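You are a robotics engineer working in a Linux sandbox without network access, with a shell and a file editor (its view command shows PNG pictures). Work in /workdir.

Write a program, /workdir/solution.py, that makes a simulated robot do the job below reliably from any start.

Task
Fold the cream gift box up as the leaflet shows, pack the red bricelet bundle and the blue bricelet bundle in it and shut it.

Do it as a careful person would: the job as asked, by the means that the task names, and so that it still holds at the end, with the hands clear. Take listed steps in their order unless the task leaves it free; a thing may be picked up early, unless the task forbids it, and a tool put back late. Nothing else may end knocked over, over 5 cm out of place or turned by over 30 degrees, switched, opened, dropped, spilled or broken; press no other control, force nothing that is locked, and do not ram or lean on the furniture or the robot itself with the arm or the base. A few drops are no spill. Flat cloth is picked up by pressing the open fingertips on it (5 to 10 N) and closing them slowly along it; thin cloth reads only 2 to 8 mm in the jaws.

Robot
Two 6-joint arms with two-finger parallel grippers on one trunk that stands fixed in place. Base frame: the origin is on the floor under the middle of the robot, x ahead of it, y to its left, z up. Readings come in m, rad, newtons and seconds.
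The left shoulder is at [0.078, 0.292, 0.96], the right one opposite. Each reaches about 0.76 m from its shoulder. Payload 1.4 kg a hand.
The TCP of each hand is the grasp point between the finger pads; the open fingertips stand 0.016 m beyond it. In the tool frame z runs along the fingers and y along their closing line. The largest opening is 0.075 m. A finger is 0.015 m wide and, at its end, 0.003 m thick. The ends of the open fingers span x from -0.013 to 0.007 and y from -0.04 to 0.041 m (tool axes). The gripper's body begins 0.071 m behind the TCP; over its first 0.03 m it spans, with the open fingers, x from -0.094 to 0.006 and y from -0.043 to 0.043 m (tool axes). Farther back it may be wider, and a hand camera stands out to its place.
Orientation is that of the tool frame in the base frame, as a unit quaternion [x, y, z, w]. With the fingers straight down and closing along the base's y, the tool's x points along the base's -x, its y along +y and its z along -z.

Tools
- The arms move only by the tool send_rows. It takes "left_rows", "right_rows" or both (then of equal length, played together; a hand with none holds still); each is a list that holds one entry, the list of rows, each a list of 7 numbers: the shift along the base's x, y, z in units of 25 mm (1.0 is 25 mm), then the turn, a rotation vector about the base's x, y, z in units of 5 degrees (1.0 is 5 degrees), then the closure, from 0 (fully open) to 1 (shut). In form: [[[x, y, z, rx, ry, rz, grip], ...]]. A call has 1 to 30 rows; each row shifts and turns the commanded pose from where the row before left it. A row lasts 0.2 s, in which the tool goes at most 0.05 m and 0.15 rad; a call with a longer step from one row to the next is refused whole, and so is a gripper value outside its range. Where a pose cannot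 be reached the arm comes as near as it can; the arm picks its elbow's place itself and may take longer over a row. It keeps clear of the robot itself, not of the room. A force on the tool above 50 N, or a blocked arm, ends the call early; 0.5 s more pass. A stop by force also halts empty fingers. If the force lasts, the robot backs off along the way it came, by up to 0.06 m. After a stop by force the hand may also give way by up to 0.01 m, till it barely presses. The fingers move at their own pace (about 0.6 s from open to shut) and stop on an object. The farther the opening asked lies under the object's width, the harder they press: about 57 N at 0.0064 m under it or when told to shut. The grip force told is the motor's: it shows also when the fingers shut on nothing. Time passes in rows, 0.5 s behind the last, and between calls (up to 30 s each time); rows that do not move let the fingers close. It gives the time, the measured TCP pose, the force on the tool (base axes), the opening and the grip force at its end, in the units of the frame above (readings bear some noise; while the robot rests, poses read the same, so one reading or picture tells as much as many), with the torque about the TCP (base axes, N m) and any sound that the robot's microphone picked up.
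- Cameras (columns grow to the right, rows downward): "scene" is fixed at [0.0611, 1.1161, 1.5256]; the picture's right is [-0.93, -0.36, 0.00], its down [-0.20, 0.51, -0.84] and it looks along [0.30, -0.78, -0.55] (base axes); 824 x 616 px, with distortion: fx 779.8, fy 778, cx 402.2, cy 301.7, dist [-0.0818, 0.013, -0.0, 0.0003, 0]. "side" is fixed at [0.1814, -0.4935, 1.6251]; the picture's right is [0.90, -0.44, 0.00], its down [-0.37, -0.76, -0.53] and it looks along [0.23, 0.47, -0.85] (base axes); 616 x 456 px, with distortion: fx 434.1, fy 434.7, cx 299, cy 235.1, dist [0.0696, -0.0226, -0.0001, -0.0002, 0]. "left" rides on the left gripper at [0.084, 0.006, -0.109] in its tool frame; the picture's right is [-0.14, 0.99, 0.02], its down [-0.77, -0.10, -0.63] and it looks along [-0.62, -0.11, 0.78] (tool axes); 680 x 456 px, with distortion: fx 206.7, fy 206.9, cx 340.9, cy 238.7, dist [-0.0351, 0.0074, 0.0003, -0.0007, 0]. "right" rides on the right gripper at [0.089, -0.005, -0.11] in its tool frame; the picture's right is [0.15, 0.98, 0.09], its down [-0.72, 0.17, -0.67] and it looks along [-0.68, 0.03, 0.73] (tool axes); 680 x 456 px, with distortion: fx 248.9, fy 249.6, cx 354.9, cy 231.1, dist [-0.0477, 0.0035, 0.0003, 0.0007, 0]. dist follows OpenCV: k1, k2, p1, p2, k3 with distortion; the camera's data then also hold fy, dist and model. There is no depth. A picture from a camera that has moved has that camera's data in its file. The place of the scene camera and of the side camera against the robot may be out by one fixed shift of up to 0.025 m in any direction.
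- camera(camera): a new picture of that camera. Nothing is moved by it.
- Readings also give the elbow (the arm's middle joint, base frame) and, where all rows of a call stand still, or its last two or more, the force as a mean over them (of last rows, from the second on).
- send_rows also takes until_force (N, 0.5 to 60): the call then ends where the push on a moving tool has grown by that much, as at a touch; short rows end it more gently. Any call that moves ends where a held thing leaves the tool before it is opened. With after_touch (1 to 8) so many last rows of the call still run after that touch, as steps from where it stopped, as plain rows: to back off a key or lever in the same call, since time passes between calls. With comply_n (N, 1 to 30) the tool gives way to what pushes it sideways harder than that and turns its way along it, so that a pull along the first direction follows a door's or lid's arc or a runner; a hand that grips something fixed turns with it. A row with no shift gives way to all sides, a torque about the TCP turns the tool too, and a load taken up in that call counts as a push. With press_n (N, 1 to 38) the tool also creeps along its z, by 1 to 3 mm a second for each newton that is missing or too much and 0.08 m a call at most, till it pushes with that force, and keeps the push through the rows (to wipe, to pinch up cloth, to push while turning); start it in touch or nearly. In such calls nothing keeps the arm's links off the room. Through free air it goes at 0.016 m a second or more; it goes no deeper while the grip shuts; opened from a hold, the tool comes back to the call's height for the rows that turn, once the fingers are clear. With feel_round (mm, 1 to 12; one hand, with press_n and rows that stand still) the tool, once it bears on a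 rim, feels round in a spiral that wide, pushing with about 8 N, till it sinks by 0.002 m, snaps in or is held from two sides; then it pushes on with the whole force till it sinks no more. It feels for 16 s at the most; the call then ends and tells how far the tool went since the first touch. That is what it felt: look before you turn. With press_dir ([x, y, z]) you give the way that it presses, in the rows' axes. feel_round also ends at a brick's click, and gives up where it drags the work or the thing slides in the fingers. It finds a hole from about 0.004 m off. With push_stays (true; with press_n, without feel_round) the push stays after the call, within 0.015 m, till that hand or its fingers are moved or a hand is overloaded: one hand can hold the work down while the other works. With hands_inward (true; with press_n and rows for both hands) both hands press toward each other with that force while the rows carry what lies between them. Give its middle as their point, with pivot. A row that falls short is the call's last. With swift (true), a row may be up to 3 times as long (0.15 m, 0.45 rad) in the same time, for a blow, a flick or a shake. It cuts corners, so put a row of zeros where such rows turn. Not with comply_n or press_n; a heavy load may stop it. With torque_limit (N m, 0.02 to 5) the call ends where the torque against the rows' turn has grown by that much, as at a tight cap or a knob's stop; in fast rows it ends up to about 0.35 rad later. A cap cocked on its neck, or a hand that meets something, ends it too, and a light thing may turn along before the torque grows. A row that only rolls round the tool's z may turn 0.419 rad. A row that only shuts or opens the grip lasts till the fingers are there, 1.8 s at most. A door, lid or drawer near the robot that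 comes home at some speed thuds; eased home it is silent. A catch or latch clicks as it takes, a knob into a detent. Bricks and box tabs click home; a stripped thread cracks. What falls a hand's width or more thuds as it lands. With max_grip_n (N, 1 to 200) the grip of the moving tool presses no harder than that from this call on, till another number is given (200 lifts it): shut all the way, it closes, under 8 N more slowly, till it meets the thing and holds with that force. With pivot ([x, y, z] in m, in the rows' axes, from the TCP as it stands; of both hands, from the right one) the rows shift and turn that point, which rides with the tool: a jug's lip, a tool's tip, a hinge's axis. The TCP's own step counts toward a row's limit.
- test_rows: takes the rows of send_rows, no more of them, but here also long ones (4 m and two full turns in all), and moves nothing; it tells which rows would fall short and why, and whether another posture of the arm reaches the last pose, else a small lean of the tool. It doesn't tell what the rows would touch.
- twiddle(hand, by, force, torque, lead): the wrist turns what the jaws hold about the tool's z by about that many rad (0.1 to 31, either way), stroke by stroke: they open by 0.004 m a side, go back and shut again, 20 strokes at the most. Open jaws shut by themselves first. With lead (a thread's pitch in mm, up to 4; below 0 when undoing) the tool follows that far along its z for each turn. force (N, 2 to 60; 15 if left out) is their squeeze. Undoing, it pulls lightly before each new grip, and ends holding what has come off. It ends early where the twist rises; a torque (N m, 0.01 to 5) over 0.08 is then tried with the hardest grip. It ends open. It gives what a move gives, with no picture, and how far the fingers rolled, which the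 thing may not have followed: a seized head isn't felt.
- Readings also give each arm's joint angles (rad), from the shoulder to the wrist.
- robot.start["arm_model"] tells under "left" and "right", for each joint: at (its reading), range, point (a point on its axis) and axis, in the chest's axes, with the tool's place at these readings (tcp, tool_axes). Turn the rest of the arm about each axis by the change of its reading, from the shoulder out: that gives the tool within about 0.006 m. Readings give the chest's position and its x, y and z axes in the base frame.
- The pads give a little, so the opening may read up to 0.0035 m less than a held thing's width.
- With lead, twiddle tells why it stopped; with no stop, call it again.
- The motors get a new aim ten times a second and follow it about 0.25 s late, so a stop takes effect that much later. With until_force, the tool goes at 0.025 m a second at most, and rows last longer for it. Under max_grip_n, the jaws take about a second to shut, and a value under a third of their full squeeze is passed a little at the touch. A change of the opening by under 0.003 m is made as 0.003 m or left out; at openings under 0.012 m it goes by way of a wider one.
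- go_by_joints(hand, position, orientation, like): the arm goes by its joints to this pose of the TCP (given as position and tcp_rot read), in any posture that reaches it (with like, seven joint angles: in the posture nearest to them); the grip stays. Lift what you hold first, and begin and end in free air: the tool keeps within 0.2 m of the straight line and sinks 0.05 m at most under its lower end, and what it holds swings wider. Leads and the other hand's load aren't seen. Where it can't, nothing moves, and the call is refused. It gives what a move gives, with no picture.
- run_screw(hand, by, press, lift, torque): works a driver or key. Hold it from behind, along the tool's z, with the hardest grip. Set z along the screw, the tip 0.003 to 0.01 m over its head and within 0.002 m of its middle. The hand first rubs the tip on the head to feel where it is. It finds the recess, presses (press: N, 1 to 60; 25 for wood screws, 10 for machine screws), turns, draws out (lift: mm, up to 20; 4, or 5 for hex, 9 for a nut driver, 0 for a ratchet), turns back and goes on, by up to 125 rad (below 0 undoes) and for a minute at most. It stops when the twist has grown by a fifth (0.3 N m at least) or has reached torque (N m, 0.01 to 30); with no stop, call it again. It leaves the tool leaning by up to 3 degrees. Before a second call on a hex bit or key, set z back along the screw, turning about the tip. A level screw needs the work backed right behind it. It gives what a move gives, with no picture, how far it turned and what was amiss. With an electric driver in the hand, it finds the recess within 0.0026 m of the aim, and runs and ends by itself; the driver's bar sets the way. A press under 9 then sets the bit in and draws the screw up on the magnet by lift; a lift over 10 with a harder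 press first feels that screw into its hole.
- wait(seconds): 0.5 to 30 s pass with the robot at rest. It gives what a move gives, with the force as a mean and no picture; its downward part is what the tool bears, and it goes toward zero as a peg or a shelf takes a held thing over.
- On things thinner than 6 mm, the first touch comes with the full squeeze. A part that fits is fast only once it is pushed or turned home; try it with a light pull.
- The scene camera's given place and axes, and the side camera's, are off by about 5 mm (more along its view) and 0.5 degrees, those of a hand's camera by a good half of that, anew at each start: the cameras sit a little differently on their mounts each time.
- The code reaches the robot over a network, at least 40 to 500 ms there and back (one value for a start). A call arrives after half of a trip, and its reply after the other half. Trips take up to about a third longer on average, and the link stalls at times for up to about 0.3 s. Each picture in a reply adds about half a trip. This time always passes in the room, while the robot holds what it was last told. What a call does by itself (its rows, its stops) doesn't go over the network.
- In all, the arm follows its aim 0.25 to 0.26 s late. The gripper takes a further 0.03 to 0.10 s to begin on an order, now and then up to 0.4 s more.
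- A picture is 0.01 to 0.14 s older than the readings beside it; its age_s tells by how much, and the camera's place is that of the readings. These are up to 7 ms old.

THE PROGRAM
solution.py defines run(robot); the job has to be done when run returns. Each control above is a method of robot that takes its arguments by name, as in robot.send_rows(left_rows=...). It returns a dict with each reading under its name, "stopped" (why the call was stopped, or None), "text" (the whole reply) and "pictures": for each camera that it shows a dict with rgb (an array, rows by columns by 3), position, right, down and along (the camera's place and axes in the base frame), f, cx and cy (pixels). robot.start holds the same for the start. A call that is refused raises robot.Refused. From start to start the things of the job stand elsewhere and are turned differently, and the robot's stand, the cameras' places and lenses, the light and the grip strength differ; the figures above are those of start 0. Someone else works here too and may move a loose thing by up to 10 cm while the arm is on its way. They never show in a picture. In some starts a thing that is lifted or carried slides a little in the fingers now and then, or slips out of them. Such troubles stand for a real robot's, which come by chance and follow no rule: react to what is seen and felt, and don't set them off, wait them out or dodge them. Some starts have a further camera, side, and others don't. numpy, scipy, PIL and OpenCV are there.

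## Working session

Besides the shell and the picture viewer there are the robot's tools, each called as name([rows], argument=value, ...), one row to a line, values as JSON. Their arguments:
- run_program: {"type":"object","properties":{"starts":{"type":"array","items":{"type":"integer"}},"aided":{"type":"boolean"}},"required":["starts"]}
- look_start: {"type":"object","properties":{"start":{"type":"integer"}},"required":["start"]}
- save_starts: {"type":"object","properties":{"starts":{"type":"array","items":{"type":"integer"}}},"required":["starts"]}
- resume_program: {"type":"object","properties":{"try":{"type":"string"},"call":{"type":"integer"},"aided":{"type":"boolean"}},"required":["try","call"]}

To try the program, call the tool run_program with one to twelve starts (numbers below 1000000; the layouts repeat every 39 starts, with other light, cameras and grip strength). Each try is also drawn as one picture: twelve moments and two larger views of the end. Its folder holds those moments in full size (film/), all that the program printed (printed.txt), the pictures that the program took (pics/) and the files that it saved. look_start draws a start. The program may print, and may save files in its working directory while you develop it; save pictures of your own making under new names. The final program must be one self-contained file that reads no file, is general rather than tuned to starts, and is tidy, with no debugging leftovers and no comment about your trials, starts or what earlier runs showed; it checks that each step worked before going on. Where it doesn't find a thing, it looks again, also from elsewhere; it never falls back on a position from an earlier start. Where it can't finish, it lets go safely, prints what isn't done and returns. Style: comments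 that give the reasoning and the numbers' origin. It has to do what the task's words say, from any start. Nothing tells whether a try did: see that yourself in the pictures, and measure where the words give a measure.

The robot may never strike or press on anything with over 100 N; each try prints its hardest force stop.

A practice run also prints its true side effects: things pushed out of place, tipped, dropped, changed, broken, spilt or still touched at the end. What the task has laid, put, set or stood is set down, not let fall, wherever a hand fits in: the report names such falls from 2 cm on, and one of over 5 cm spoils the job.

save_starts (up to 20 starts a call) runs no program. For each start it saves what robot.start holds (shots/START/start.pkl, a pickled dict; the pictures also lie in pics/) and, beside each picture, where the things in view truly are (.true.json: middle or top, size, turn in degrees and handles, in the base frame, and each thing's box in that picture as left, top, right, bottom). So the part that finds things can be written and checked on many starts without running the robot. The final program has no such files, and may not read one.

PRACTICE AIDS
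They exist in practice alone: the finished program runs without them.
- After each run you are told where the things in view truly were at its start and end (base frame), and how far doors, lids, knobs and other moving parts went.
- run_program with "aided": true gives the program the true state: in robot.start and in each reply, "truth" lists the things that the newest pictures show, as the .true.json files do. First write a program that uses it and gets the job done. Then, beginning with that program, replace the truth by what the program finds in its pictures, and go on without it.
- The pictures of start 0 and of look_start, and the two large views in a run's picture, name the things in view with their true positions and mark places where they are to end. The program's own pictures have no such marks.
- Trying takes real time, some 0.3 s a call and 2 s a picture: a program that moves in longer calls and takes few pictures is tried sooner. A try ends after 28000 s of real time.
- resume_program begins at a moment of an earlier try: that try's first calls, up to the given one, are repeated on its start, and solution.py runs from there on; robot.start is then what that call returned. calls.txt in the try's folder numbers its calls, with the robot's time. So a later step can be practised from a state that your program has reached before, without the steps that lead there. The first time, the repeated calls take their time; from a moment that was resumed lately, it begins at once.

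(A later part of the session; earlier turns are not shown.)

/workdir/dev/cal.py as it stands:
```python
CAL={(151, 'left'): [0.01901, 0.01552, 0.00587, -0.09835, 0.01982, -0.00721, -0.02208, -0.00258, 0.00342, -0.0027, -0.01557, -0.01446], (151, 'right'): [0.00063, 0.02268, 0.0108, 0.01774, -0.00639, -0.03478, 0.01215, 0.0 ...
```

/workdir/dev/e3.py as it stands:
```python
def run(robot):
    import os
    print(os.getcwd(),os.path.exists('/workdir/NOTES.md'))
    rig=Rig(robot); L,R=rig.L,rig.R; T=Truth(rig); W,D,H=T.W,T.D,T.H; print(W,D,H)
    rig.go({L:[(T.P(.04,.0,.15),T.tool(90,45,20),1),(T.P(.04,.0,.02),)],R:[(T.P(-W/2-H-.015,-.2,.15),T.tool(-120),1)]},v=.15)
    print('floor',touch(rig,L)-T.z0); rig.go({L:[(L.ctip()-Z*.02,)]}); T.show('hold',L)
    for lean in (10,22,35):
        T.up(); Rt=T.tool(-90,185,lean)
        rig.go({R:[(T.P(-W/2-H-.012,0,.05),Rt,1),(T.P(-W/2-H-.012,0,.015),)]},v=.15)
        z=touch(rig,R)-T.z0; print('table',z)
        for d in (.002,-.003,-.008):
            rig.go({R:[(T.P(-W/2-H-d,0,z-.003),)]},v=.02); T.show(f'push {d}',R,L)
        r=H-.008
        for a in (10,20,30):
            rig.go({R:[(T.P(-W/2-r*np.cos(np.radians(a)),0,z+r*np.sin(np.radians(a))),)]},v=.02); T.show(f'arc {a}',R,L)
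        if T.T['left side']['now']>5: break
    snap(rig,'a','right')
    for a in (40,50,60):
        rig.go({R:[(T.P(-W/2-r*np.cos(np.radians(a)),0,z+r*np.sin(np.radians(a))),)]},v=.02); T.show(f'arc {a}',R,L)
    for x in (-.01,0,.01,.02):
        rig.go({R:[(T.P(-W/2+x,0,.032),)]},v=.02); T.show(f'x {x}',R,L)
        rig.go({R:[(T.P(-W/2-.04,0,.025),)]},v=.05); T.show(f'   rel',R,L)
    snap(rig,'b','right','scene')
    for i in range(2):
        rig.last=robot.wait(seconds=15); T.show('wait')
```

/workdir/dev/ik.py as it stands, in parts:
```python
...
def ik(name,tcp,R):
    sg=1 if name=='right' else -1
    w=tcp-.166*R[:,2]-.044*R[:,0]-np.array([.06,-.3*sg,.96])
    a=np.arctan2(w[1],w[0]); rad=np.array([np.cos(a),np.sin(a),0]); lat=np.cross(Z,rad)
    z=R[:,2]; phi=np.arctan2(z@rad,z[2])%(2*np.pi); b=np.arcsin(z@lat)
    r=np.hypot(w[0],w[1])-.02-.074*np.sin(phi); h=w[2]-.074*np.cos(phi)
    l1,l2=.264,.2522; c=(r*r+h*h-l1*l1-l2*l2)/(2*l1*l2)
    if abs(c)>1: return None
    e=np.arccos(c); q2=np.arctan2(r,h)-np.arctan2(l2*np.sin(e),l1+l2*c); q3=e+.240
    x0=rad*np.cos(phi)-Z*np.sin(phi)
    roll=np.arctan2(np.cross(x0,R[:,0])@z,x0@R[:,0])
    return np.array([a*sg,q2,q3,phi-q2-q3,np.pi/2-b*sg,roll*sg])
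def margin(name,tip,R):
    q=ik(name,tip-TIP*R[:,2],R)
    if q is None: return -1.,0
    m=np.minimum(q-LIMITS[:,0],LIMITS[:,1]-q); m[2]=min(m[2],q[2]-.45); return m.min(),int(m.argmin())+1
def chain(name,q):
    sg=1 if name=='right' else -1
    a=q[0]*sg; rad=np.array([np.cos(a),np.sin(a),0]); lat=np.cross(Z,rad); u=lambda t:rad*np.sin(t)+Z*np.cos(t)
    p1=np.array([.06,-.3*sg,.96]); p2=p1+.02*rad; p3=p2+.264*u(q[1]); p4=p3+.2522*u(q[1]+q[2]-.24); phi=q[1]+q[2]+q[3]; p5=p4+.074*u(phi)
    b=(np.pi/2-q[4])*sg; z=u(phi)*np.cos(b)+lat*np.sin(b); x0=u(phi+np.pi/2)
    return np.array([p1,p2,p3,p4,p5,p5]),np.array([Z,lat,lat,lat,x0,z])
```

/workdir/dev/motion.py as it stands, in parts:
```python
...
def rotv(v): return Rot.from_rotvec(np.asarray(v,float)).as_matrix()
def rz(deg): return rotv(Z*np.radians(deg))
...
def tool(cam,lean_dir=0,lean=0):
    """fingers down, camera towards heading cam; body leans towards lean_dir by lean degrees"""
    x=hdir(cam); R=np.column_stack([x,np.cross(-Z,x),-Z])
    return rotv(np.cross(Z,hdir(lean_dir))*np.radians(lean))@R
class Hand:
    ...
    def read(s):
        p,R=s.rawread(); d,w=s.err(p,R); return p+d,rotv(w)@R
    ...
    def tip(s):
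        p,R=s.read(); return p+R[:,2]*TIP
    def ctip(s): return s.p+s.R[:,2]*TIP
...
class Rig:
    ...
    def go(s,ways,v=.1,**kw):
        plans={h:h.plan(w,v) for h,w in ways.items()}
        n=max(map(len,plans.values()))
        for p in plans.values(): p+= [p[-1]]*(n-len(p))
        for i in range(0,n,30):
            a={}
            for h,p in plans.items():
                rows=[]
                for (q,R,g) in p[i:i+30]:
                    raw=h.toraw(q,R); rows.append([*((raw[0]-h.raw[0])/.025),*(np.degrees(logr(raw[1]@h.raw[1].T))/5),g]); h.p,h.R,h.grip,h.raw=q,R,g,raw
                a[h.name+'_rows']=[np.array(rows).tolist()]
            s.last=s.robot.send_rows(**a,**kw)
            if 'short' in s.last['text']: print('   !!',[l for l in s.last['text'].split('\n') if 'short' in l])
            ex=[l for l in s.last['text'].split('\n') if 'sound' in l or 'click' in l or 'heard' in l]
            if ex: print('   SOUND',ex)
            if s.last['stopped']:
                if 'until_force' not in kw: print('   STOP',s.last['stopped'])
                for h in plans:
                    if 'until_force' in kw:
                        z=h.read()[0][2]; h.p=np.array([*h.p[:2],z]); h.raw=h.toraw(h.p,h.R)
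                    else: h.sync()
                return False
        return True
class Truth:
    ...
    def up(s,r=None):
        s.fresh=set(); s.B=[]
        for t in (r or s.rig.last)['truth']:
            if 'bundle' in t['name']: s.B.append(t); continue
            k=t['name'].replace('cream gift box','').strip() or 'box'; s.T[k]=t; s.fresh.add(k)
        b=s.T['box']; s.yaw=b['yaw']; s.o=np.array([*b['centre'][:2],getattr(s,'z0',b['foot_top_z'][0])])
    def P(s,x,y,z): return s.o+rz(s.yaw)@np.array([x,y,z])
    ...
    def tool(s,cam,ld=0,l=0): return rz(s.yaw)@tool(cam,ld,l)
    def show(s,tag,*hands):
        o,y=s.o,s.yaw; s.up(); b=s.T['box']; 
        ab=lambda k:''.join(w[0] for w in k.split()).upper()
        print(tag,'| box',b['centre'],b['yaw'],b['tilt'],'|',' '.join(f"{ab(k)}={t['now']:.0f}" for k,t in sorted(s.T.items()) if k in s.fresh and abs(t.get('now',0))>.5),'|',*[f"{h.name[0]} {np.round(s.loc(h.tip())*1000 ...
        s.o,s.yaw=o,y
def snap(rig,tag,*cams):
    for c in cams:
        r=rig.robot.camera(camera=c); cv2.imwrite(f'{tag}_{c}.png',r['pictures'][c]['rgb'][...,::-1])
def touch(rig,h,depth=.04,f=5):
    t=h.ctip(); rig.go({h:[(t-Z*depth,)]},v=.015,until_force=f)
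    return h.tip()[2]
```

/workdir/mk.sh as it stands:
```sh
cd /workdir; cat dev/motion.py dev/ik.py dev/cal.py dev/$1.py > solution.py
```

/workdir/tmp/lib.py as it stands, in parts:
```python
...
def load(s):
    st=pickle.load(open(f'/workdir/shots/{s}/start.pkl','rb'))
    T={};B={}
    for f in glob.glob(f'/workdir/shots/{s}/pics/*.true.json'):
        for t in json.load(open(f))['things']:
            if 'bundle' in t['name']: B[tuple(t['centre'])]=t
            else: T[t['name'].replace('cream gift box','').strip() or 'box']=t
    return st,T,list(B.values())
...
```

View /workdir/tmp/m.png

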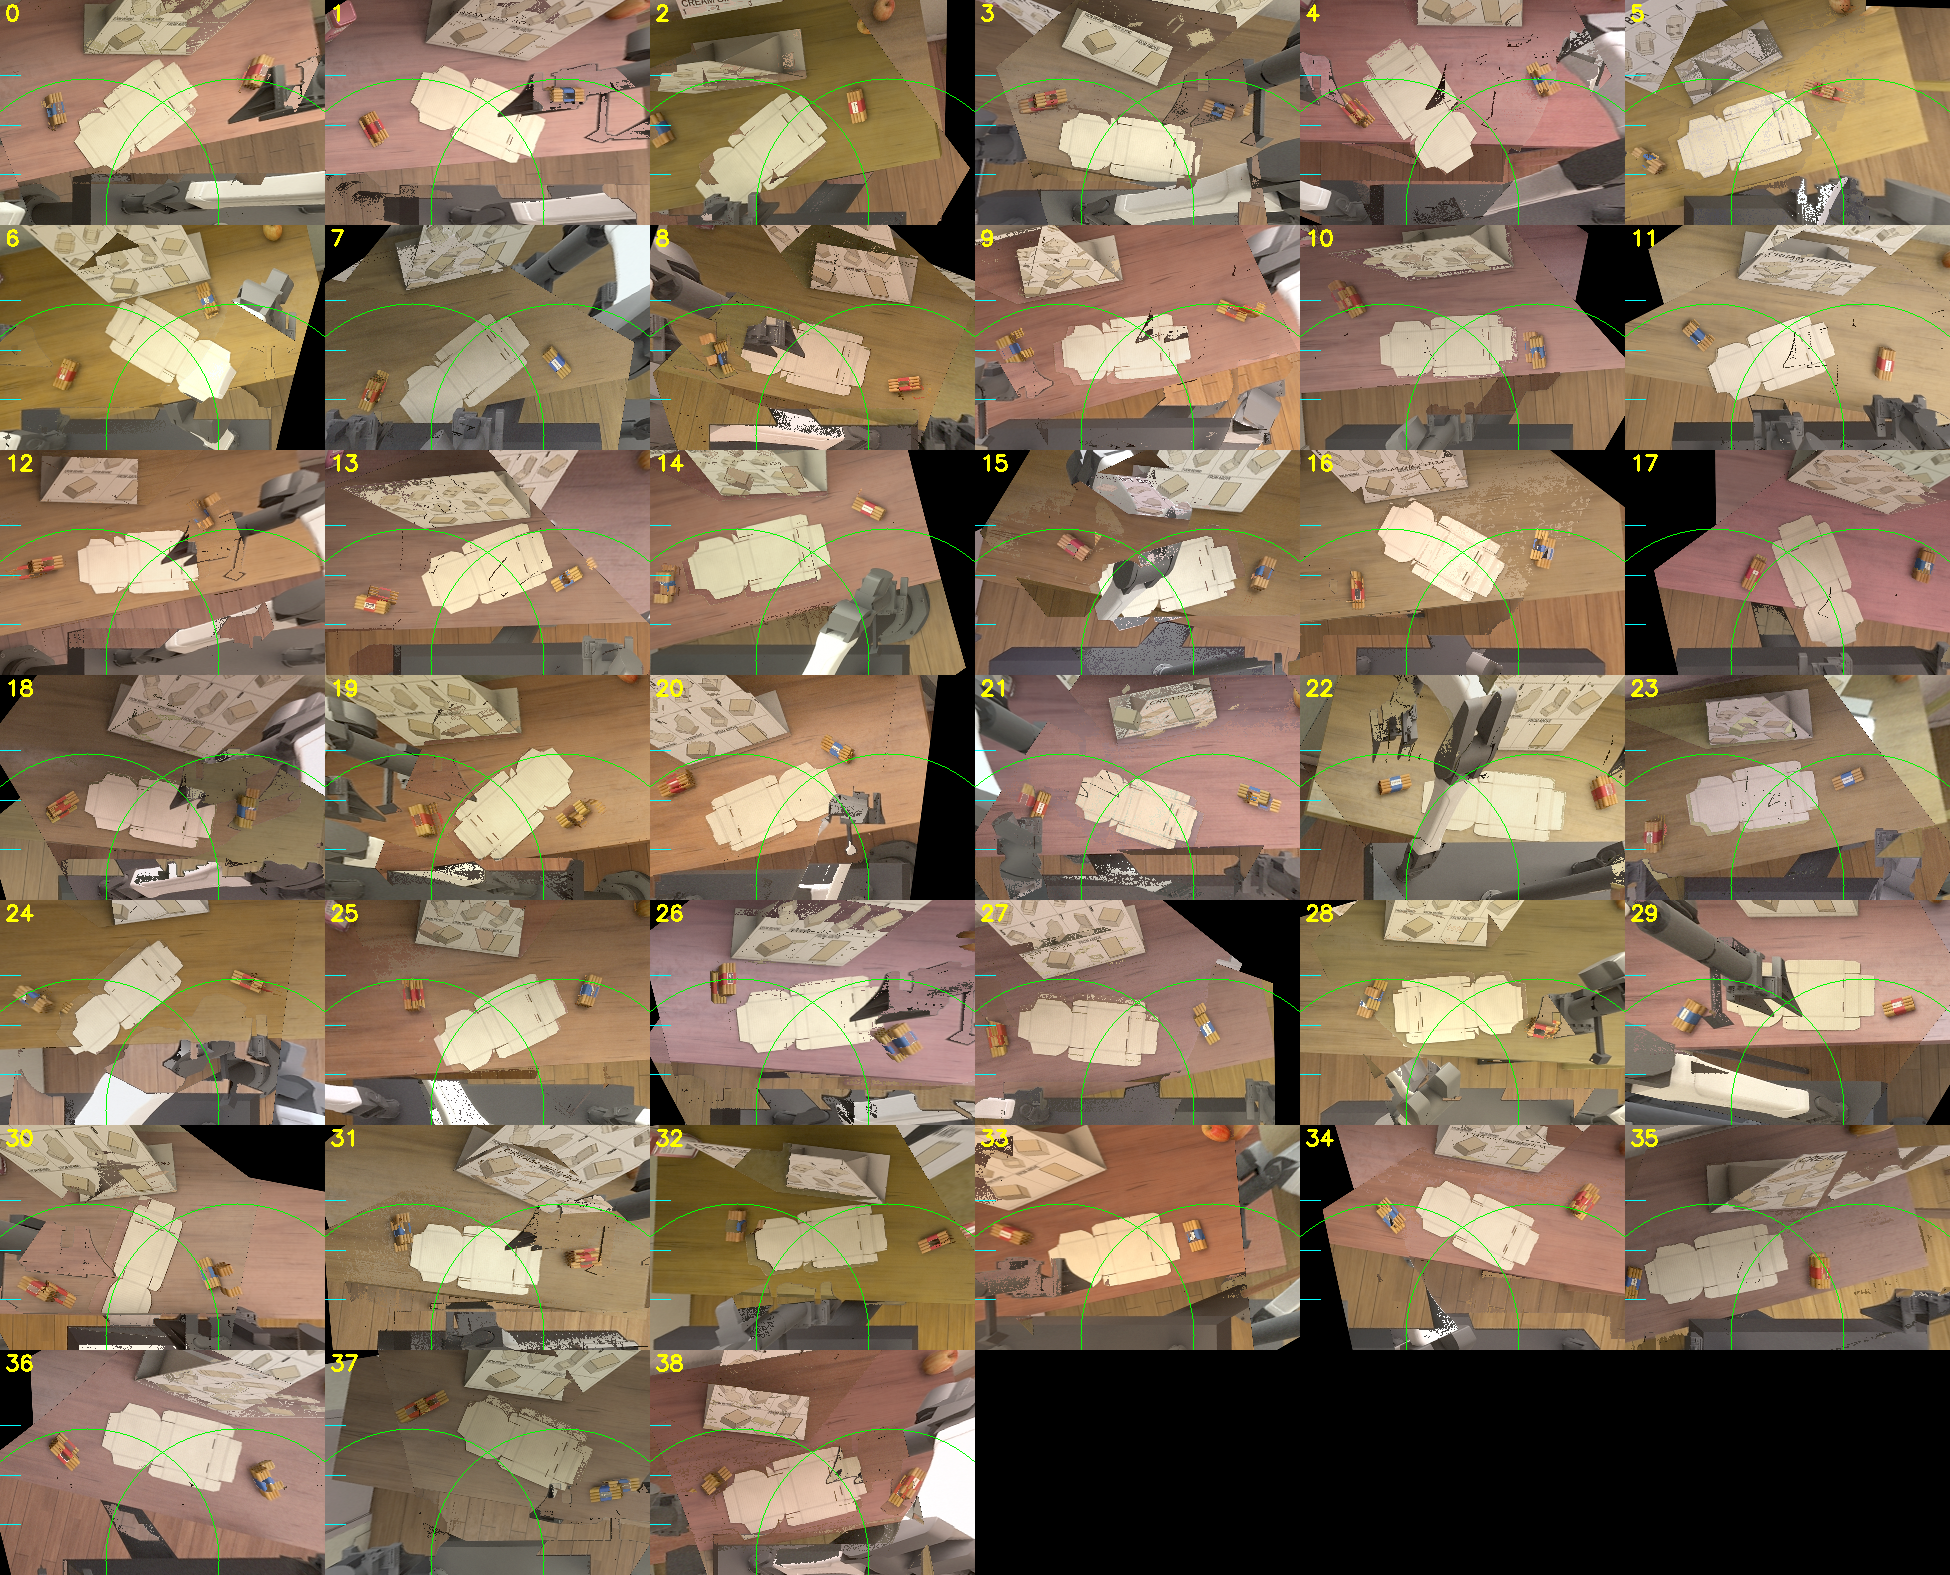

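```bash
cd /workdir
python3 - <<'E'
s=open('dev/ik.py').read()
s=s.replace("    if abs(c)>1: return None\n","    c=np.clip(c,-1,1)\n")
open('dev/ik.py','w').write(s)
s=open('dev/e3.py').read()
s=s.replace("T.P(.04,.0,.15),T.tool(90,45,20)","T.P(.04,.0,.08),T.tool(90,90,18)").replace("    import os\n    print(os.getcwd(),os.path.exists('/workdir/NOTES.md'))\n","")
open('dev/e3.py','w').write(s)
E
sh mk.sh e3
```

```text
(no output)
```

run_program(starts=[10], aided=true)

```text
start 10: the program ran to its end; ended at 98 s after 43 calls; force stops 0; side effects: none; picture: runs/008_start10/film.png
truly, at the start (base frame, m): cream gift box middle [0.432, -0.009, 0.747], turned 2.0 degrees; bricelet bundle middle [0.614, 0.439, 0.757], turned 29.0 degrees; cream gift box inside top [0.432, -0.007, 0.748], turned 2.0 degrees; bricelet bundle middle [0.417, -0.289, 0.757], turned -173.0 degrees; cream gift box left front ear middle [0.339, -0.126, 0.747], turned to -0.0 degrees (shut 90.0, open 0.0); cream gift box left side middle [0.334, -0.013, 0.747], turned to -0.0 degrees (shut 90.0, open 0.0); cream gift box front wall middle [0.437, -0.123, 0.747], turned to -0.0 degrees (shut 90.0, open 0.0); cream gift box wall top middle [0.438, -0.15, 0.747], turned to -0.0 degrees (shut 90.0, open 0.0); cream gift box inner wall middle [0.439, -0.178, 0.747], turned to 0.0 degrees (shut 90.0, open 0.0); cream gift box left back ear middle [0.329, 0.1, 0.747], turned to 0.0 degrees (shut 90.0, open 0.0); cream gift box right front ear middle [0.535, -0.118, 0.747], turned to -0.0 degrees (shut 90.0, open 0.0); cream gift box lid flap middle [0.419, 0.318, 0.747], turned to 0.0 degrees (shut 90.0, open 0.0); cream gift box right side middle [0.531, -0.005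, 0.747], turned to -0.0 degrees (shut 90.0, open 0.0); cream gift box back wall middle [0.428, 0.105, 0.747], turned to -0.0 degrees (shut 90.0, open 0.0); cream gift box left lid wing middle [0.335, 0.213, 0.747], turned to 0.0 degrees (shut 90.0, open 0.0); cream gift box lid middle [0.423, 0.214, 0.747], turned to 0.0 degrees (shut 90.0, open 0.0)
truly, at the end (base frame, m): cream gift box middle [0.45, -0.008, 0.747], turned 5.0 degrees; bricelet bundle middle [0.614, 0.439, 0.757], turned 29.0 degrees; cream gift box inside top [0.45, -0.006, 0.748], turned 5.0 degrees; bricelet bundle middle [0.417, -0.289, 0.757], turned -173.0 degrees; cream gift box left side middle [0.352, -0.016, 0.747], turned to -0.0 degrees (shut 90.0, open 0.0); cream gift box right side middle [0.548, 0.001, 0.747], turned to -0.0 degrees (shut 90.0, open 0.0); cream gift box back wall middle [0.441, 0.106, 0.747], turned to -0.0 degrees (shut 90.0, open 0.0); cream gift box left back ear middle [0.343, 0.097, 0.747], turned to 0.0 degrees (shut 90.0, open 0.0); cream gift box left front ear middle [0.362, -0.129, 0.747], turned to 0.0 degrees (shut 90.0, open 0.0); cream gift box front wall middle [0.46, -0.121, 0.747], turned to -0.0 degrees (shut 90.0, open 0.0); cream gift box right back ear middle [0.539, 0.114, 0.747], turned to 0.0 degrees (shut 90.0, open 0.0); cream gift box right front ear middle [0.558, -0.112, 0.747], turned to 0.0 degrees (shut 90.0, open 0.0); cream gift box wall top middle [0.462, -0.149, 0.747], turned to 0.0 degrees (shut 90.0, open 0.0); cream gift box inner wall middle [0.465, -0.176, 0.747], turned to 0.0 degrees (shut 90.0, open 0.0); cream gift box lid middle [0.431, 0.214, 0.747], turned to 0.0 degrees (shut 90.0, open 0.0); cream gift box left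 lid wing middle [0.343, 0.21, 0.747], turned to 0.0 degrees (shut 90.0, open 0.0)
truly, parts that move: cream gift box left front ear turns from 90 (shut) to 0 (open) degrees: -0 at the start, -0 to -0 on the way, 0 at the end; cream gift box left side turns from 90 (shut) to 0 (open) degrees: -0 at the start, -0 to -0 on the way, -0 at the end; cream gift box front wall turns from 90 (shut) to 0 (open) degrees: -0 at the start, -0 to -0 on the way, -0 at the end; cream gift box wall top turns from 90 (shut) to 0 (open) degrees: -0 at the start, -0 to -0 on the way, 0 at the end; cream gift box inner wall turns from 90 (shut) to 0 (open) degrees: 0 at the start, 0 to 0 on the way, 0 at the end; cream gift box left back ear turns from 90 (shut) to 0 (open) degrees: 0 at the start, 0 to 0 on the way, 0 at the end; cream gift box right front ear turns from 90 (shut) to 0 (open) degrees: -0 at the start, -0 to -0 on the way, 0 at the end; cream gift box lid flap turns from 90 (shut) to 0 (open) degrees: 0 at the start, 0 to 0 on the way, 0 at the end
.002616025288030066
push 0.002 | box [0.437, -0.008, 0.747] 3.0 0 |  | r [-131, 4, -3] F[-6, -4, 4] l [44, -3, 17] F[-1, 0, 0]
push -0.003 | box [0.437, -0.008, 0.747] 3.0 0 |  | r [-131, 4, -3] F[-6, -4, 5] l [44, -3, 17] F[-1, 0, 0]
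push -0.008 | box [0.439, -0.008, 0.747] 3.0 0 |  | r [-124, 3, -2] F[-3, -5, 2] l [42, -3, 17] F[-1, 1, 0]
arc 10 | box [0.443, -0.008, 0.747] 4.0 0 |  | r [-123, 7, 0] F[-2, 0, -1] l [38, -3, 17] F[-1, 0, 0]
arc 20 | box [0.443, -0.008, 0.747] 4.0 0 |  | r [-123, 6, 4] F[0, 0, -3] l [38, -3, 17] F[-1, 1, 0]
arc 30 | box [0.443, -0.008, 0.747] 4.0 0 |  | r [-120, 5, 11] F[-1, 0, -2] l [38, -3, 17] F[0, 1, 0]
table -0.002071475942994505
push 0.002 | box [0.443, -0.008, 0.747] 4.0 0 |  | r [-128, 6, -2] F[-2, -3, 4] l [38, -3, 17] F[-1, 1, 0]
push -0.003 | box [0.444, -0.008, 0.747] 4.0 0 |  | r [-123, 2, -2] F[-4, -4, 2] l [37, -3, 17] F[-3, 1, -1]
push -0.008 | box [0.447, -0.008, 0.747] 4.0 0 |  | r [-124, 2, -2] F[-6, -3, 4] l [34, -3, 17] F[-1, 0, 0]
arc 10 | box [0.45, -0.008, 0.747] 5.0 0 |  | r [-123, 3, 0] F[-1, 0, -3] l [31, -3, 17] F[-1, 0, 0]
arc 20 | box [0.45, -0.008, 0.747] 5.0 0 |  | r [-121, 4, 6] F[-1, 0, -3] l [31, -3, 17] F[-1, 0, 1]
arc 30 | box [0.45, -0.008, 0.747] 5.0 0 |  | r [-118, 4, 12] F[0, 1, -2] l [31, -3, 17] F[-1, 2, 0]
arc 40 | box [0.45, -0.008, 0.747] 5.0 0 |  | r [-115, 4, 18] F[-1, 0, -3] l [31, -3, 17] F[-1, 1, -1]
arc 50 | box [0.45, -0.008, 0.747] 5.0 0 |  | r [-109, 5, 23] F[-1, 0, -2] l [31, -3, 17] F[1, 0, 0]
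arc 60 | box [0.45, -0.008, 0.747] 5.0 0 |  | r [-104, 3, 27] F[0, 0, -3] l [31, -3, 17] F[-1, 0, -1]
x -0.01 | box [0.45, -0.008, 0.747] 5.0 0 |  | r [-90, 7, 33] F[-2, -3, 1] l [31, -3, 17] F[-1, 1, 0]
   rel | box [0.45, -0.008, 0.747] 5.0 0 |  | r [-120, 7, 21] F[3, 2, 0] l [31, -3, 17] F[0, 2, 0]
x 0 | box [0.45, -0.008, 0.747] 5.0 0 |  | r [-81, 7, 35] F[-3, -2, 1] l [31, -3, 17] F[0, 1, 0]
   rel | box [0.45, -0.008, 0.747] 5.0 0 |  | r [-120, 6, 20] F[2, 3, -2] l [31, -3, 17] F[-1, 0, -1]
x 0.01 | box [0.45, -0.008, 0.747] 5.0 0 |  | r [-71, 7, 34] F[-5, -5, 1] l [31, -3, 17] F[0, 1, -1]
   rel | box [0.45, -0.008, 0.747] 5.0 0 |  | r [-121, 4, 20] F[4, 4, -3] l [31, -3, 17] F[0, 0, 0]
x 0.02 | box [0.45, -0.008, 0.747] 5.0 0 |  | r [-62, 7, 34] F[-5, -5, 1] l [31, -3, 17] F[-1, 0, 0]
   rel | box [0.45, -0.008, 0.747] 5.0 0 |  | r [-120, 4, 19] F[3, 4, -2] l [31, -3, 17] F[-1, 2, 0]
wait | box [0.45, -0.008, 0.747] 5.0 0 |  |
wait | box [0.45, -0.008, 0.747] 5.0 0 |  |
```

```bash
cd /workdir
python3 - <<'E'
s=open('dev/motion.py').read()
s=s[:s.index('def touch')]+'''
def settle(rig,h,target,tol=.0015,n=4):
    for i in range(n):
        e=target-h.tip()
        if np.linalg.norm(e)<tol: break
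        rig.go({h:[(h.ctip()+.8*e,),(None,)]})
def press(rig,h,z,d=.012):
    t=h.ctip().copy(); t[2]+=z-h.tip()[2]-d; rig.go({h:[(t,)]},v=.03); return h.tip()[2]
LOG=[]
def run(robot):
    import pickle
    try: main(robot)
    finally: pickle.dump(LOG,open('log.pkl','wb'))
'''
s=s.replace("h.p,h.R,h.grip,h.raw=q,R,g,raw","h.p,h.R,h.grip,h.raw=q,R,g,raw; LOG.append(('cmd',h.name,ik(h.name,*raw)))")
s=s.replace("            if 'short' in s.last","            LOG.append(('read',{k:v for k,v in s.last.items() if k!='pictures'}))\n            if 'short' in s.last")
open('dev/motion.py','w').write(s)
E
cat > dev/e3.py <<'E'
def main(robot):
    rig=Rig(robot); L,R=rig.L,rig.R; T=Truth(rig); W,D,H=T.W,T.D,T.H; print(W,D,H)
    rig.go({L:[(T.P(.04,.0,.08),T.tool(90,90,18),1),(T.P(.04,.0,.015),)],R:[(T.P(-W/2-H-.015,-.2,.15),T.tool(-120),1)]},v=.15)
    print('floor',press(rig,L,T.z0,.025)-T.z0); T.show('hold',L)
    for lean in (10,22,35):
        T.up(); Rt=T.tool(-90,185,lean); p=T.P(-W/2-H-.008,0,.01)
        rig.go({R:[(p+Z*.04,Rt,1),(p,)]},v=.15); settle(rig,R,p)
        z=press(rig,R,T.z0,.005)-T.z0; print('table',z); c=R.ctip(); ex=rz(T.yaw)[:,0]
        for d in (.012,.020):
            rig.go({R:[(c+ex*d,)]},v=.02); T.show(f'push {d}',R,L)
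        c=R.ctip()
        arc=lambda a:c+H*(ex*(1-np.cos(np.radians(a)))+Z*np.sin(np.radians(a)))
        for a in (10,20,30):
            rig.go({R:[(arc(a),)]},v=.02); T.show(f'arc {a}',R,L)
        if T.T['left side']['now']>5: break
    else: return
    snap(rig,'a','right')
    for a in (40,50,60):
        rig.go({R:[(arc(a),)]},v=.02); T.show(f'arc {a}',R,L)
    for x in (-.01,0,.01,.02,.03):
        rig.go({R:[(T.P(-W/2+x,0,.032),)]},v=.02); T.show(f'x {x}',R,L)
        rig.go({R:[(T.P(-W/2-.04,0,.025),)]},v=.05); T.show(f'   rel',R,L)
    snap(rig,'b','right','scene')
    for i in range(2):
        rig.last=robot.wait(seconds=15); T.show('wait')
E
sh mk.sh e3
```

```text
(no output)
```

run_program(starts=[10], aided=true)

```text
start 10: the program ran to its end; ended at 60 s after 35 calls; force stops 0; side effects: gift box is still touched; picture: runs/009_start10/film.png
truly, at the start (base frame, m): cream gift box middle [0.432, -0.009, 0.747], turned 2.0 degrees; bricelet bundle middle [0.614, 0.439, 0.757], turned 29.0 degrees; cream gift box inside top [0.432, -0.007, 0.748], turned 2.0 degrees; bricelet bundle middle [0.417, -0.289, 0.757], turned -173.0 degrees; cream gift box left front ear middle [0.339, -0.126, 0.747], turned to -0.0 degrees (shut 90.0, open 0.0); cream gift box left side middle [0.334, -0.013, 0.747], turned to -0.0 degrees (shut 90.0, open 0.0); cream gift box front wall middle [0.437, -0.123, 0.747], turned to -0.0 degrees (shut 90.0, open 0.0); cream gift box wall top middle [0.438, -0.15, 0.747], turned to -0.0 degrees (shut 90.0, open 0.0); cream gift box inner wall middle [0.439, -0.178, 0.747], turned to 0.0 degrees (shut 90.0, open 0.0); cream gift box left back ear middle [0.329, 0.1, 0.747], turned to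 0.0 degrees (shut 90.0, open 0.0); cream gift box right front ear middle [0.535, -0.118, 0.747], turned to -0.0 degrees (shut 90.0, open 0.0); cream gift box lid flap middle [0.419, 0.318, 0.747], turned to 0.0 degrees (shut 90.0, open 0.0); cream gift box right side middle [0.531, -0.005, 0.747], turned to -0.0 degrees (shut 90.0, open 0.0); cream gift box back wall middle [0.428, 0.105, 0.747], turned to -0.0 degrees (shut 90.0, open 0.0); cream gift box left lid wing middle [0.335, 0.213, 0.747], turned to 0.0 degrees (shut 90.0, open 0.0); cream gift box lid middle [0.423, 0.214, 0.747], turned to 0.0 degrees (shut 90.0, open 0.0)
truly, at the end (base frame, m): cream gift box middle [0.442, -0.015, 0.747], turned 3.0 degrees; bricelet bundle middle [0.614, 0.439, 0.757], turned 29.0 degrees; cream gift box inside top [0.442, -0.013, 0.748], turned 3.0 degrees; bricelet bundle middle [0.417, -0.289, 0.757], turned -173.0 degrees; cream gift box left side middle [0.344, -0.021, 0.747], turned to -0.0 degrees (shut 90.0, open 0.0); cream gift box right side middle [0.541, -0.01, 0.747], turned to 0.0 degrees (shut 90.0, open 0.0); cream gift box left back ear middle [0.338, 0.093, 0.747], turned to 0.0 degrees (shut 90.0, open 0.0); cream gift box back wall middle [0.436, 0.099, 0.747], turned to 0.0 degrees (shut 90.0, open 0.0); cream gift box right back ear middle [0.534, 0.104, 0.747], turned to 0.0 degrees (shut 90.0, open 0.0); cream gift box left front ear middle [0.35, -0.133, 0.747], turned to 0.0 degrees (shut 90.0, open 0.0); cream gift box front wall middle [0.449, -0.129, 0.747], turned to 0.0 degrees (shut 90.0, open 0.0); cream gift box right front ear middle [0.547, -0.123, 0.747], turned to 0.0 degrees (shut 90.0, open 0.0); cream gift box wall top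 middle [0.45, -0.157, 0.747], turned to -0.0 degrees (shut 90.0, open 0.0); cream gift box inner wall middle [0.452, -0.184, 0.747], turned to -0.0 degrees (shut 90.0, open 0.0); cream gift box lid middle [0.43, 0.207, 0.747], turned to -0.0 degrees (shut 90.0, open 0.0); cream gift box right lid wing middle [0.518, 0.215, 0.747], turned to 0.0 degrees (shut 90.0, open 0.0)
truly, parts that move: cream gift box left front ear turns from 90 (shut) to 0 (open) degrees: -0 at the start, -0 to -0 on the way, 0 at the end; cream gift box left side turns from 90 (shut) to 0 (open) degrees: -0 at the start, -0 to 0.6 on the way, -0 at the end; cream gift box front wall turns from 90 (shut) to 0 (open) degrees: -0 at the start, -0 to -0 on the way, 0 at the end; cream gift box wall top turns from 90 (shut) to 0 (open) degrees: -0 at the start, -0 to -0 on the way, -0 at the end; cream gift box inner wall turns from 90 (shut) to 0 (open) degrees: 0 at the start, 0 to 0 on the way, -0 at the end; cream gift box left back ear turns from 90 (shut) to 0 (open) degrees: 0 at the start, 0 to 0 on the way, 0 at the end; cream gift box right front ear turns from 90 (shut) to 0 (open) degrees: -0 at the start, -0 to -0 on the way, 0 at the end; cream gift box lid flap turns from 90 (shut) to 0 (open) degrees: 0 at the start, 0 to 0 on the way, 0 at the end
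 -0.000812449696700801
hold | box [0.432, -0.009, 0.747] 2.0 0 |  | l [44, 0, -1] F[-6, 5, 9]
   !! ['right hand out of reach, approached as far as the arm can: row 7 (row 7: the arm would meet the other arm; short by 0.022 m and 0.052 rad)']
   !! ['right hand out of reach, approached as far as the arm can: row 1 (row 1: the arm would meet the other arm; short by 0.015 m and 0.0 rad)']
   !! ['right hand out of reach, approached as far as the arm can: row 1 (row 1: the arm would meet the other arm; short by 0.015 m and 0.0 rad)']
   !! ['right hand out of reach, approached as far as the arm can: row 1 (row 1: the arm would meet the other arm; short by 0.017 m and 0.0 rad)']
   !! ['right hand out of reach, approached as far as the arm can: row 1 (row 1: the arm would meet the other arm; short by 0.016 m and 0.0 rad)']
table -3.9731521013330884e-05
push 0.012 | box [0.433, -0.009, 0.747] 2.0 0 |  | r [-125, -45, -3] F[-4, -3, 2] l [43, 0, -1] F[-1, 2, 10]
push 0.02 | box [0.434, -0.01, 0.747] 3.0 0 |  | r [-125, -44, -4] F[-6, -2, 2] l [44, -1, -1] F[-4, 4, 10]
arc 10 | box [0.436, -0.012, 0.747] 3.0 0 |  | r [-125, -43, -2] F[-2, -1, -2] l [44, 0, -1] F[-4, 4, 9]
arc 20 | box [0.436, -0.012, 0.747] 3.0 0 | LS=1 | r [-119, -42, 6] F[-4, -1, -2] l [44, 0, -1] F[-3, 4, 10]
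arc 30 | box [0.436, -0.012, 0.747] 3.0 0 | LS=1 | r [-115, -42, 12] F[-1, 0, -3] l [44, 0, -1] F[-4, 3, 11]
table -0.0018807441417840742
push 0.012 | box [0.436, -0.012, 0.747] 3.0 0 | LS=1 | r [-126, 2, -3] F[-6, -4, 5] l [44, 0, -1] F[-4, 4, 8]
push 0.02 | box [0.436, -0.012, 0.747] 3.0 0 | LS=1 | r [-125, 2, -3] F[-8, -4, 7] l [44, 0, -1] F[-4, 3, 9]
arc 10 | box [0.439, -0.013, 0.747] 3.0 0 |  | r [-124, 1, -2] F[-4, -3, 1] l [43, -1, -1] F[-3, 4, 9]
arc 20 | box [0.439, -0.014, 0.747] 3.0 0 |  | r [-115, 5, 3] F[-2, 0, -2] l [43, 0, -1] F[-4, 3, 9]
arc 30 | box [0.439, -0.014, 0.747] 3.0 0 |  | r [-113, 4, 8] F[-2, 0, -2] l [43, 0, -1] F[-3, 3, 9]
table -0.002123157143046117
push 0.012 | box [0.439, -0.014, 0.747] 3.0 0 |  | r [-128, 1, -2] F[-8, -3, 3] l [44, 0, -1] F[-3, 3, 9]
push 0.02 | box [0.439, -0.014, 0.747] 3.0 0 |  | r [-127, 1, -2] F[-11, -3, 6] l [44, 0, -1] F[-3, 3, 9]
arc 10 | box [0.441, -0.014, 0.747] 3.0 0 |  | r [-122, -1, -1] F[-4, -2, 1] l [43, -1, -1] F[-3, 3, 8]
arc 20 | box [0.442, -0.015, 0.747] 3.0 0 |  | r [-120, -1, 1] F[-3, 0, -2] l [43, 0, 0] F[-3, 2, 8]
arc 30 | box [0.442, -0.015, 0.747] 3.0 0 |  | r [-111, 2, 11] F[-1, 0, -3] l [43, 0, 0] F[-2, 3, 8]
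```

```bash
cd /workdir; cat > dev/e3.py <<'E'
def main(robot):
    rig=Rig(robot); L,R=rig.L,rig.R; T=Truth(rig); W,D,H=T.W,T.D,T.H; print(W,D,H)
    rig.go({L:[(T.P(.04,.0,.08),T.tool(90,90,18),1),(T.P(.04,.0,.015),)],R:[(T.P(-W/2-H-.015,-.2,.15),T.tool(-120),1)]},v=.15)
    print('floor',press(rig,L,T.z0,.045)-T.z0); T.show('hold',L)
    for ld,lean,pre in ((215,25,.03),(215,25,.045),(190,40,.045)):
        T.up(); Rt=T.tool(-90,ld,lean); p=T.P(-W/2-H-.008,0,.01)
        rig.go({R:[(p+Z*.04,Rt,1),(p,)]},v=.15); settle(rig,R,p)
        z=press(rig,R,T.z0,.005)-T.z0; print('table',z); c=R.ctip(); ex=rz(T.yaw)[:,0]
        for d in (pre,):
            rig.go({R:[(c+ex*d,)]},v=.02); T.show(f'push {d}',R,L)
        c=R.ctip()
        arc=lambda a:c+H*(ex*(1-np.cos(np.radians(a)))+Z*np.sin(np.radians(a)))
        for a in (4,8,12,16,20,25,30):
            rig.go({R:[(arc(a),)]},v=.01); T.show(f'arc {a}',R,L)
        if T.T['left side']['now']>5: break
    else: return
    snap(rig,'a','right')
    for x in (-.01,0,.01,.02,.03):
        rig.go({R:[(T.P(-W/2+x,0,.032),)]},v=.02); T.show(f'x {x}',R,L)
        rig.go({R:[(T.P(-W/2-.04,0,.025),)]},v=.05); T.show(f'   rel',R,L)
    snap(rig,'b','right','scene')
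    for i in range(2):
        rig.last=robot.wait(seconds=15); T.show('wait')
E
sh mk.sh e3
```

```text
(no output)
```

run_program(starts=[10], aided=true)

```text
start 10: the program ran to its end; ended at 58 s after 38 calls; force stops 0; side effects: gift box is still touched; picture: runs/010_start10/film.png
truly, at the start (base frame, m): cream gift box middle [0.432, -0.009, 0.747], turned 2.0 degrees; bricelet bundle middle [0.614, 0.439, 0.757], turned 29.0 degrees; cream gift box inside top [0.432, -0.007, 0.748], turned 2.0 degrees; bricelet bundle middle [0.417, -0.289, 0.757], turned -173.0 degrees; cream gift box left front ear middle [0.339, -0.126, 0.747], turned to -0.0 degrees (shut 90.0, open 0.0); cream gift box left side middle [0.334, -0.013, 0.747], turned to -0.0 degrees (shut 90.0, open 0.0); cream gift box front wall middle [0.437, -0.123, 0.747], turned to -0.0 degrees (shut 90.0, open 0.0); cream gift box wall top middle [0.438, -0.15, 0.747], turned to -0.0 degrees (shut 90.0, open 0.0); cream gift box inner wall middle [0.439, -0.178, 0.747], turned to 0.0 degrees (shut 90.0, open 0.0); cream gift box left back ear middle [0.329, 0.1, 0.747], turned to 0.0 degrees (shut 90.0, open 0.0); cream gift box right front ear middle [0.535, -0.118, 0.747], turned to -0.0 degrees (shut 90.0, open 0.0); cream gift box lid flap middle [0.419, 0.318, 0.747], turned to 0.0 degrees (shut 90.0, open 0.0); cream gift box right side middle [0.531, -0.005, 0.747], turned to -0.0 degrees (shut 90.0, open 0.0); cream gift box back wall middle [0.428, 0.105, 0.747], turned to -0.0 degrees (shut 90.0, open 0.0); cream gift box left lid wing middle [0.335, 0.213, 0.747], turned to 0.0 degrees (shut 90.0, open 0.0); cream gift box lid middle [0.423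, 0.214, 0.747], turned to 0.0 degrees (shut 90.0, open 0.0)
truly, at the end (base frame, m): cream gift box middle [0.461, -0.024, 0.747], turned 4.0 degrees; bricelet bundle middle [0.614, 0.439, 0.757], turned 29.0 degrees; cream gift box inside top [0.461, -0.022, 0.748], turned 4.0 degrees; bricelet bundle middle [0.417, -0.289, 0.757], turned -173.0 degrees; cream gift box left side middle [0.363, -0.032, 0.747], turned to 0.0 degrees (shut 90.0, open 0.0); cream gift box right side middle [0.559, -0.017, 0.747], turned to 0.0 degrees (shut 90.0, open 0.0); cream gift box back wall middle [0.452, 0.089, 0.747], turned to 0.0 degrees (shut 90.0, open 0.0); cream gift box left back ear middle [0.354, 0.081, 0.747], turned to 0.0 degrees (shut 90.0, open 0.0); cream gift box left front ear middle [0.372, -0.145, 0.747], turned to 0.0 degrees (shut 90.0, open 0.0); cream gift box right back ear middle [0.55, 0.096, 0.747], turned to 0.0 degrees (shut 90.0, open 0.0); cream gift box front wall middle [0.47, -0.138, 0.747], turned to 0.0 degrees (shut 90.0, open 0.0); cream gift box right front ear middle [0.568, -0.129, 0.747], turned to 0.0 degrees (shut 90.0, open 0.0); cream gift box wall top middle [0.472, -0.166, 0.747], turned to -0.0 degrees (shut 90.0, open 0.0); cream gift box inner wall middle [0.474, -0.193, 0.747], turned to -0.0 degrees (shut 90.0, open 0.0); cream gift box lid middle [0.444, 0.198, 0.747], turned to -0.0 degrees (shut 90.0, open 0.0); cream gift box right lid wing middle [0.532, 0.208, 0.747], turned to 0.0 degrees (shut 90.0, open 0.0)
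truly, parts that move: cream gift box left front ear turns from 90 (shut) to 0 (open) degrees: -0 at the start, -0 to -0 on the way, 0 at the end; cream gift box left side turns from 90 (shut) to 0 (open) degrees: -0 at the start, -0 to 3 on the way, 0 at the end; cream gift box front wall turns from 90 (shut) to 0 (open) degrees: -0 at the start, -0 to -0 on the way, 0 at the end; cream gift box wall top turns from 90 (shut) to 0 (open) degrees: -0 at the start, -0 to -0 on the way, -0 at the end; cream gift box inner wall turns from 90 (shut) to 0 (open) degrees: 0 at the start, 0 to 0 on the way, -0 at the end; cream gift box left back ear turns from 90 (shut) to 0 (open) degrees: 0 at the start, 0 to 0 on the way, 0 at the end; cream gift box right front ear turns from 90 (shut) to 0 (open) degrees: -0 at the start, -0 to -0 on the way, 0 at the end; cream gift box lid flap turns from 90 (shut) to 0 (open) degrees: 0 at the start, 0 to 0 on the way, 0 at the end
33, -0.009, 0.747] 2.0 0 |  | r [-130, -1, -3] F[-11, -2, 10] l [44, -1, -2] F[-8, 7, 17]
arc 8 | box [0.436, -0.011, 0.747] 2.0 0 |  | r [-124, -1, -2] F[-8, -2, 5] l [43, 0, -2] F[-5, 5, 16]
arc 12 | box [0.439, -0.013, 0.747] 3.0 0 |  | r [-123, 1, -2] F[-5, -3, 3] l [44, -2, -1] F[-5, 4, 15]
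arc 16 | box [0.441, -0.014, 0.747] 3.0 0 |  | r [-124, 1, -1] F[-3, -2, 0] l [43, -1, -2] F[-5, 5, 15]
arc 20 | box [0.441, -0.015, 0.747] 3.0 0 |  | r [-124, 2, 0] F[-3, -2, -1] l [43, -1, -2] F[-5, 4, 16]
arc 25 | box [0.441, -0.015, 0.747] 3.0 0 |  | r [-123, 0, 0] F[-4, -2, -1] l [44, -1, -2] F[-4, 5, 15]
arc 30 | box [0.441, -0.015, 0.747] 3.0 0 |  | r [-110, 2, 8] F[-4, -2, -1] l [44, -1, -2] F[-5, 4, 15]
table -0.0023670309322033622
push 0.045 | box [0.442, -0.015, 0.747] 3.0 0 |  | r [-128, -1, -3] F[-15, -3, 16] l [43, -1, -2] F[-5, 4, 15]
arc 4 | box [0.442, -0.015, 0.747] 3.0 0 |  | r [-128, -1, -3] F[-14, -3, 14] l [43, -1, -2] F[-5, 4, 15]
arc 8 | box [0.442, -0.015, 0.747] 3.0 0 |  | r [-128, -1, -3] F[-14, -3, 12] l [43, -1, -2] F[-4, 5, 15]
arc 12 | box [0.442, -0.015, 0.747] 3.0 0 |  | r [-128, -1, -3] F[-14, -4, 11] l [43, -1, -2] F[-5, 5, 16]
arc 16 | box [0.447, -0.018, 0.747] 3.0 0 |  | r [-122, -2, -2] F[-9, -2, 5] l [43, -1, -2] F[-6, 4, 13]
arc 20 | box [0.447, -0.018, 0.747] 3.0 0 |  | r [-122, -2, -2] F[-10, -4, 5] l [43, -1, -2] F[-5, 4, 14]
arc 25 | box [0.454, -0.022, 0.747] 4.0 0 | LS=1 | r [-123, 0, -1] F[-6, -3, 0] l [42, -1, -1] F[-4, 4, 13]
arc 30 | box [0.456, -0.022, 0.747] 4.0 0 | LS=3 | r [-123, -1, 0] F[-6, -3, 1] l [41, -2, -2] F[-3, 4, 13]
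table -0.0022684438817249797
push 0.045 | box [0.457, -0.023, 0.747] 4.0 0 | LS=1 | r [-130, -2, -4] F[-28, -2, 21] l [42, -2, -2] F[-5, 4, 13]
arc 4 | box [0.457, -0.023, 0.747] 4.0 0 | LS=1 | r [-130, -2, -4] F[-25, 0, 20] l [42, -2, -2] F[-3, 4, 13]
arc 8 | box [0.457, -0.023, 0.747] 4.0 0 | LS=1 | r [-130, -2, -3] F[-23, -1, 18] l [42, -2, -2] F[-4, 3, 13]
arc 12 | box [0.457, -0.023, 0.747] 4.0 0 | LS=1 | r [-130, -2, -3] F[-23, -2, 14] l [42, -2, -2] F[-4, 5, 14]
arc 16 | box [0.457, -0.023, 0.747] 4.0 0 | LS=1 | r [-130, -2, -3] F[-21, 1, 14] l [42, -2, -2] F[-3, 4, 14]
arc 20 | box [0.457, -0.023, 0.747] 4.0 0 | LS=1 | r [-130, -2, -3] F[-19, 0, 12] l [42, -2, -2] F[-5, 3, 14]
arc 25 | box [0.461, -0.024, 0.747] 4.0 0 |  | r [-95, -2, 13] F[-2, -4, 4] l [41, -2, -1] F[-2, 4, 13]
arc 30 | box [0.461, -0.024, 0.747] 4.0 0 |  | r [-92, 0, 15] F[-2, -1, 0] l [41, -2, -1] F[-2, 4, 12]
```

```bash
cd /workdir; cat > tmp/stiff.py <<'E'
import pickle,sys
exec(open('/workdir/dev/motion.py').read()); exec(open('/workdir/dev/ik.py').read())
np.set_printoptions(precision=3,suppress=True,linewidth=200)
def jac(name,q,p):
    sg=1 if name=='right' else -1
    P,A=chain(name,q); A=A*np.array([sg,1,1,1,sg,sg])[:,None]; return np.r_[np.cross(A,p-P).T,A.T]
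p=np.array([.4,-.1,.8]);R=tool(200,30,20)
for nm in('left','right'):
    q=ik(nm,p,R); d=np.array([1,2,3,4,5,6])*1e-4; print(jac(nm,q,p)@(ik(nm,p+d[:3],rotv(d[3:])@R)-q)*1e4)
X=[];Y=[]
for f in sys.argv[1:]:
    cmd={}
    for e in pickle.load(open(f,'rb')):
        if e[0]=='cmd': cmd[e[1]]=e[2]
        else:
            r=e[1]
            for h in cmd:
                p=np.array(r[h+'_position']);R=Rot.from_quat(r[h+'_tcp_rot']).as_matrix(); q=ik(h,p,R)
                X.append(cmd[h]-q); Y.append(-jac(h,q,p).T@np.r_[r[h+'_wrist_force'],r[h+'_wrist_torque']])
X=np.array(X);Y=np.array(Y)
for j in range(6):
    a=np.polyfit(X[:,j],Y[:,j],1); print(j,a,np.std(Y[:,j]-np.polyval(a,X[:,j])),X[:,j].min(),X[:,j].max())
for s in(9,33,10):
  d=pickle.load(open(f'/workdir/runs/006_start{s}/data.pkl','rb'))
  for h in('left','right'):
    T=[];DQ=[];qp=None
    for c,_,r in d:
        p=np.array(r[h+'_position']);R=Rot.from_quat(r[h+'_tcp_rot']).as_matrix(); q=ik(h,p,R)
        if c==h: T.append(-jac(h,q,p).T@np.r_[r[h+'_wrist_force'],r[h+'_wrist_torque']]); DQ.append(q-qp)
        qp=q
    T=np.array(T);DQ=np.array(DQ)
    print(s,h,'p10',np.percentile(T,15,axis=0),'p90',np.percentile(T,85,axis=0))
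E
python3 tmp/stiff.py runs/010*/log.pkl
```

```text
[0.645 2.369 2.569 4.001 4.999 6.   ]
[1.01  2.005 3.    3.999 5.    6.001]
0 [75.6    0.129] 0.3519574562970966 -0.0819683064078961 0.012591051859010438
1 [69.688 -0.242] 0.5807012949311023 -0.01591474933495951 0.09506990460019105
2 [78.187 -0.082] 0.5642489752884733 -0.03981386551985988 0.03055719373018473
3 [13.806 -0.323] 0.47352317057340065 -0.13563563234784026 0.010780037386928898
4 [10.083  0.044] 0.21016870631509055 -0.02192577817578667 0.0830367787903965
5 [13.401 -0.011] 0.08513034840174405 -0.04922872485709484 0.011569782794823902
9 left p10 [-0.552 -1.085 -2.358 -2.084 -0.161 -0.203] p90 [0.464 0.578 1.748 1.297 0.129 0.215]
9 right p10 [-0.363 -0.831 -2.006 -1.352 -0.164 -0.159] p90 [0.349 0.613 1.753 1.146 0.171 0.157]
33 left p10 [-0.527 -0.971 -2.078 -1.689 -0.123 -0.251] p90 [0.561 0.563 1.391 1.032 0.167 0.194]
33 right p10 [-0.378 -0.996 -2.199 -1.708 -0.185 -0.242] p90 [0.485 0.698 1.748 1.235 0.134 0.237]
10 left p10 [-0.279 -0.835 -2.194 -1.571 -0.195 -0.201] p90 [0.584 0.536 1.598 1.34  0.135 0.18 ]
10 right p10 [-0.756 -1.528 -2.604 -2.265 -0.206 -0.26 ] p90 [0.473 0.527 1.674 1.232 0.203 0.273]
```

```bash
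cd /workdir; cat >> dev/ik.py <<'E'
def jac(name,q,p):
    sg=1 if name=='right' else -1
    P,A=chain(name,q); A=A*np.array([sg,1,1,1,sg,sg])[:,None]; return np.r_[np.cross(A,p-P).T,A.T]
E
cat > dev/e4.py <<'E'
def main(robot):
    rig=Rig(robot); L,R=rig.L,rig.R; rng=np.random.default_rng(1)
    for n in range(45):
        w={}
        for h in (L,R):
            sg=1 if h is L else -1
            while 1:
                tip=np.array([rng.uniform(.3,.52),sg*rng.uniform(.2,.35),rng.uniform(.8,.85)])
                Rt=tool(180+70*np.sin(n*.8),rng.uniform(0,360),rng.uniform(0,25))
                if margin(h.name,tip,Rt)[0]>.15: break
            w[h]=[(tip,Rt,1)]
        rig.go(w,v=.1 if n%2 else .04)
        if n%5==0: rig.go({h:[(None,)]*4 for h in (L,R)})
        if n%3==0:
            rig.go({h:[(h.ctip()+rng.normal(0,.004,3),)] for h in (L,R)})
E
sh mk.sh e4
```

```text
(no output)
```

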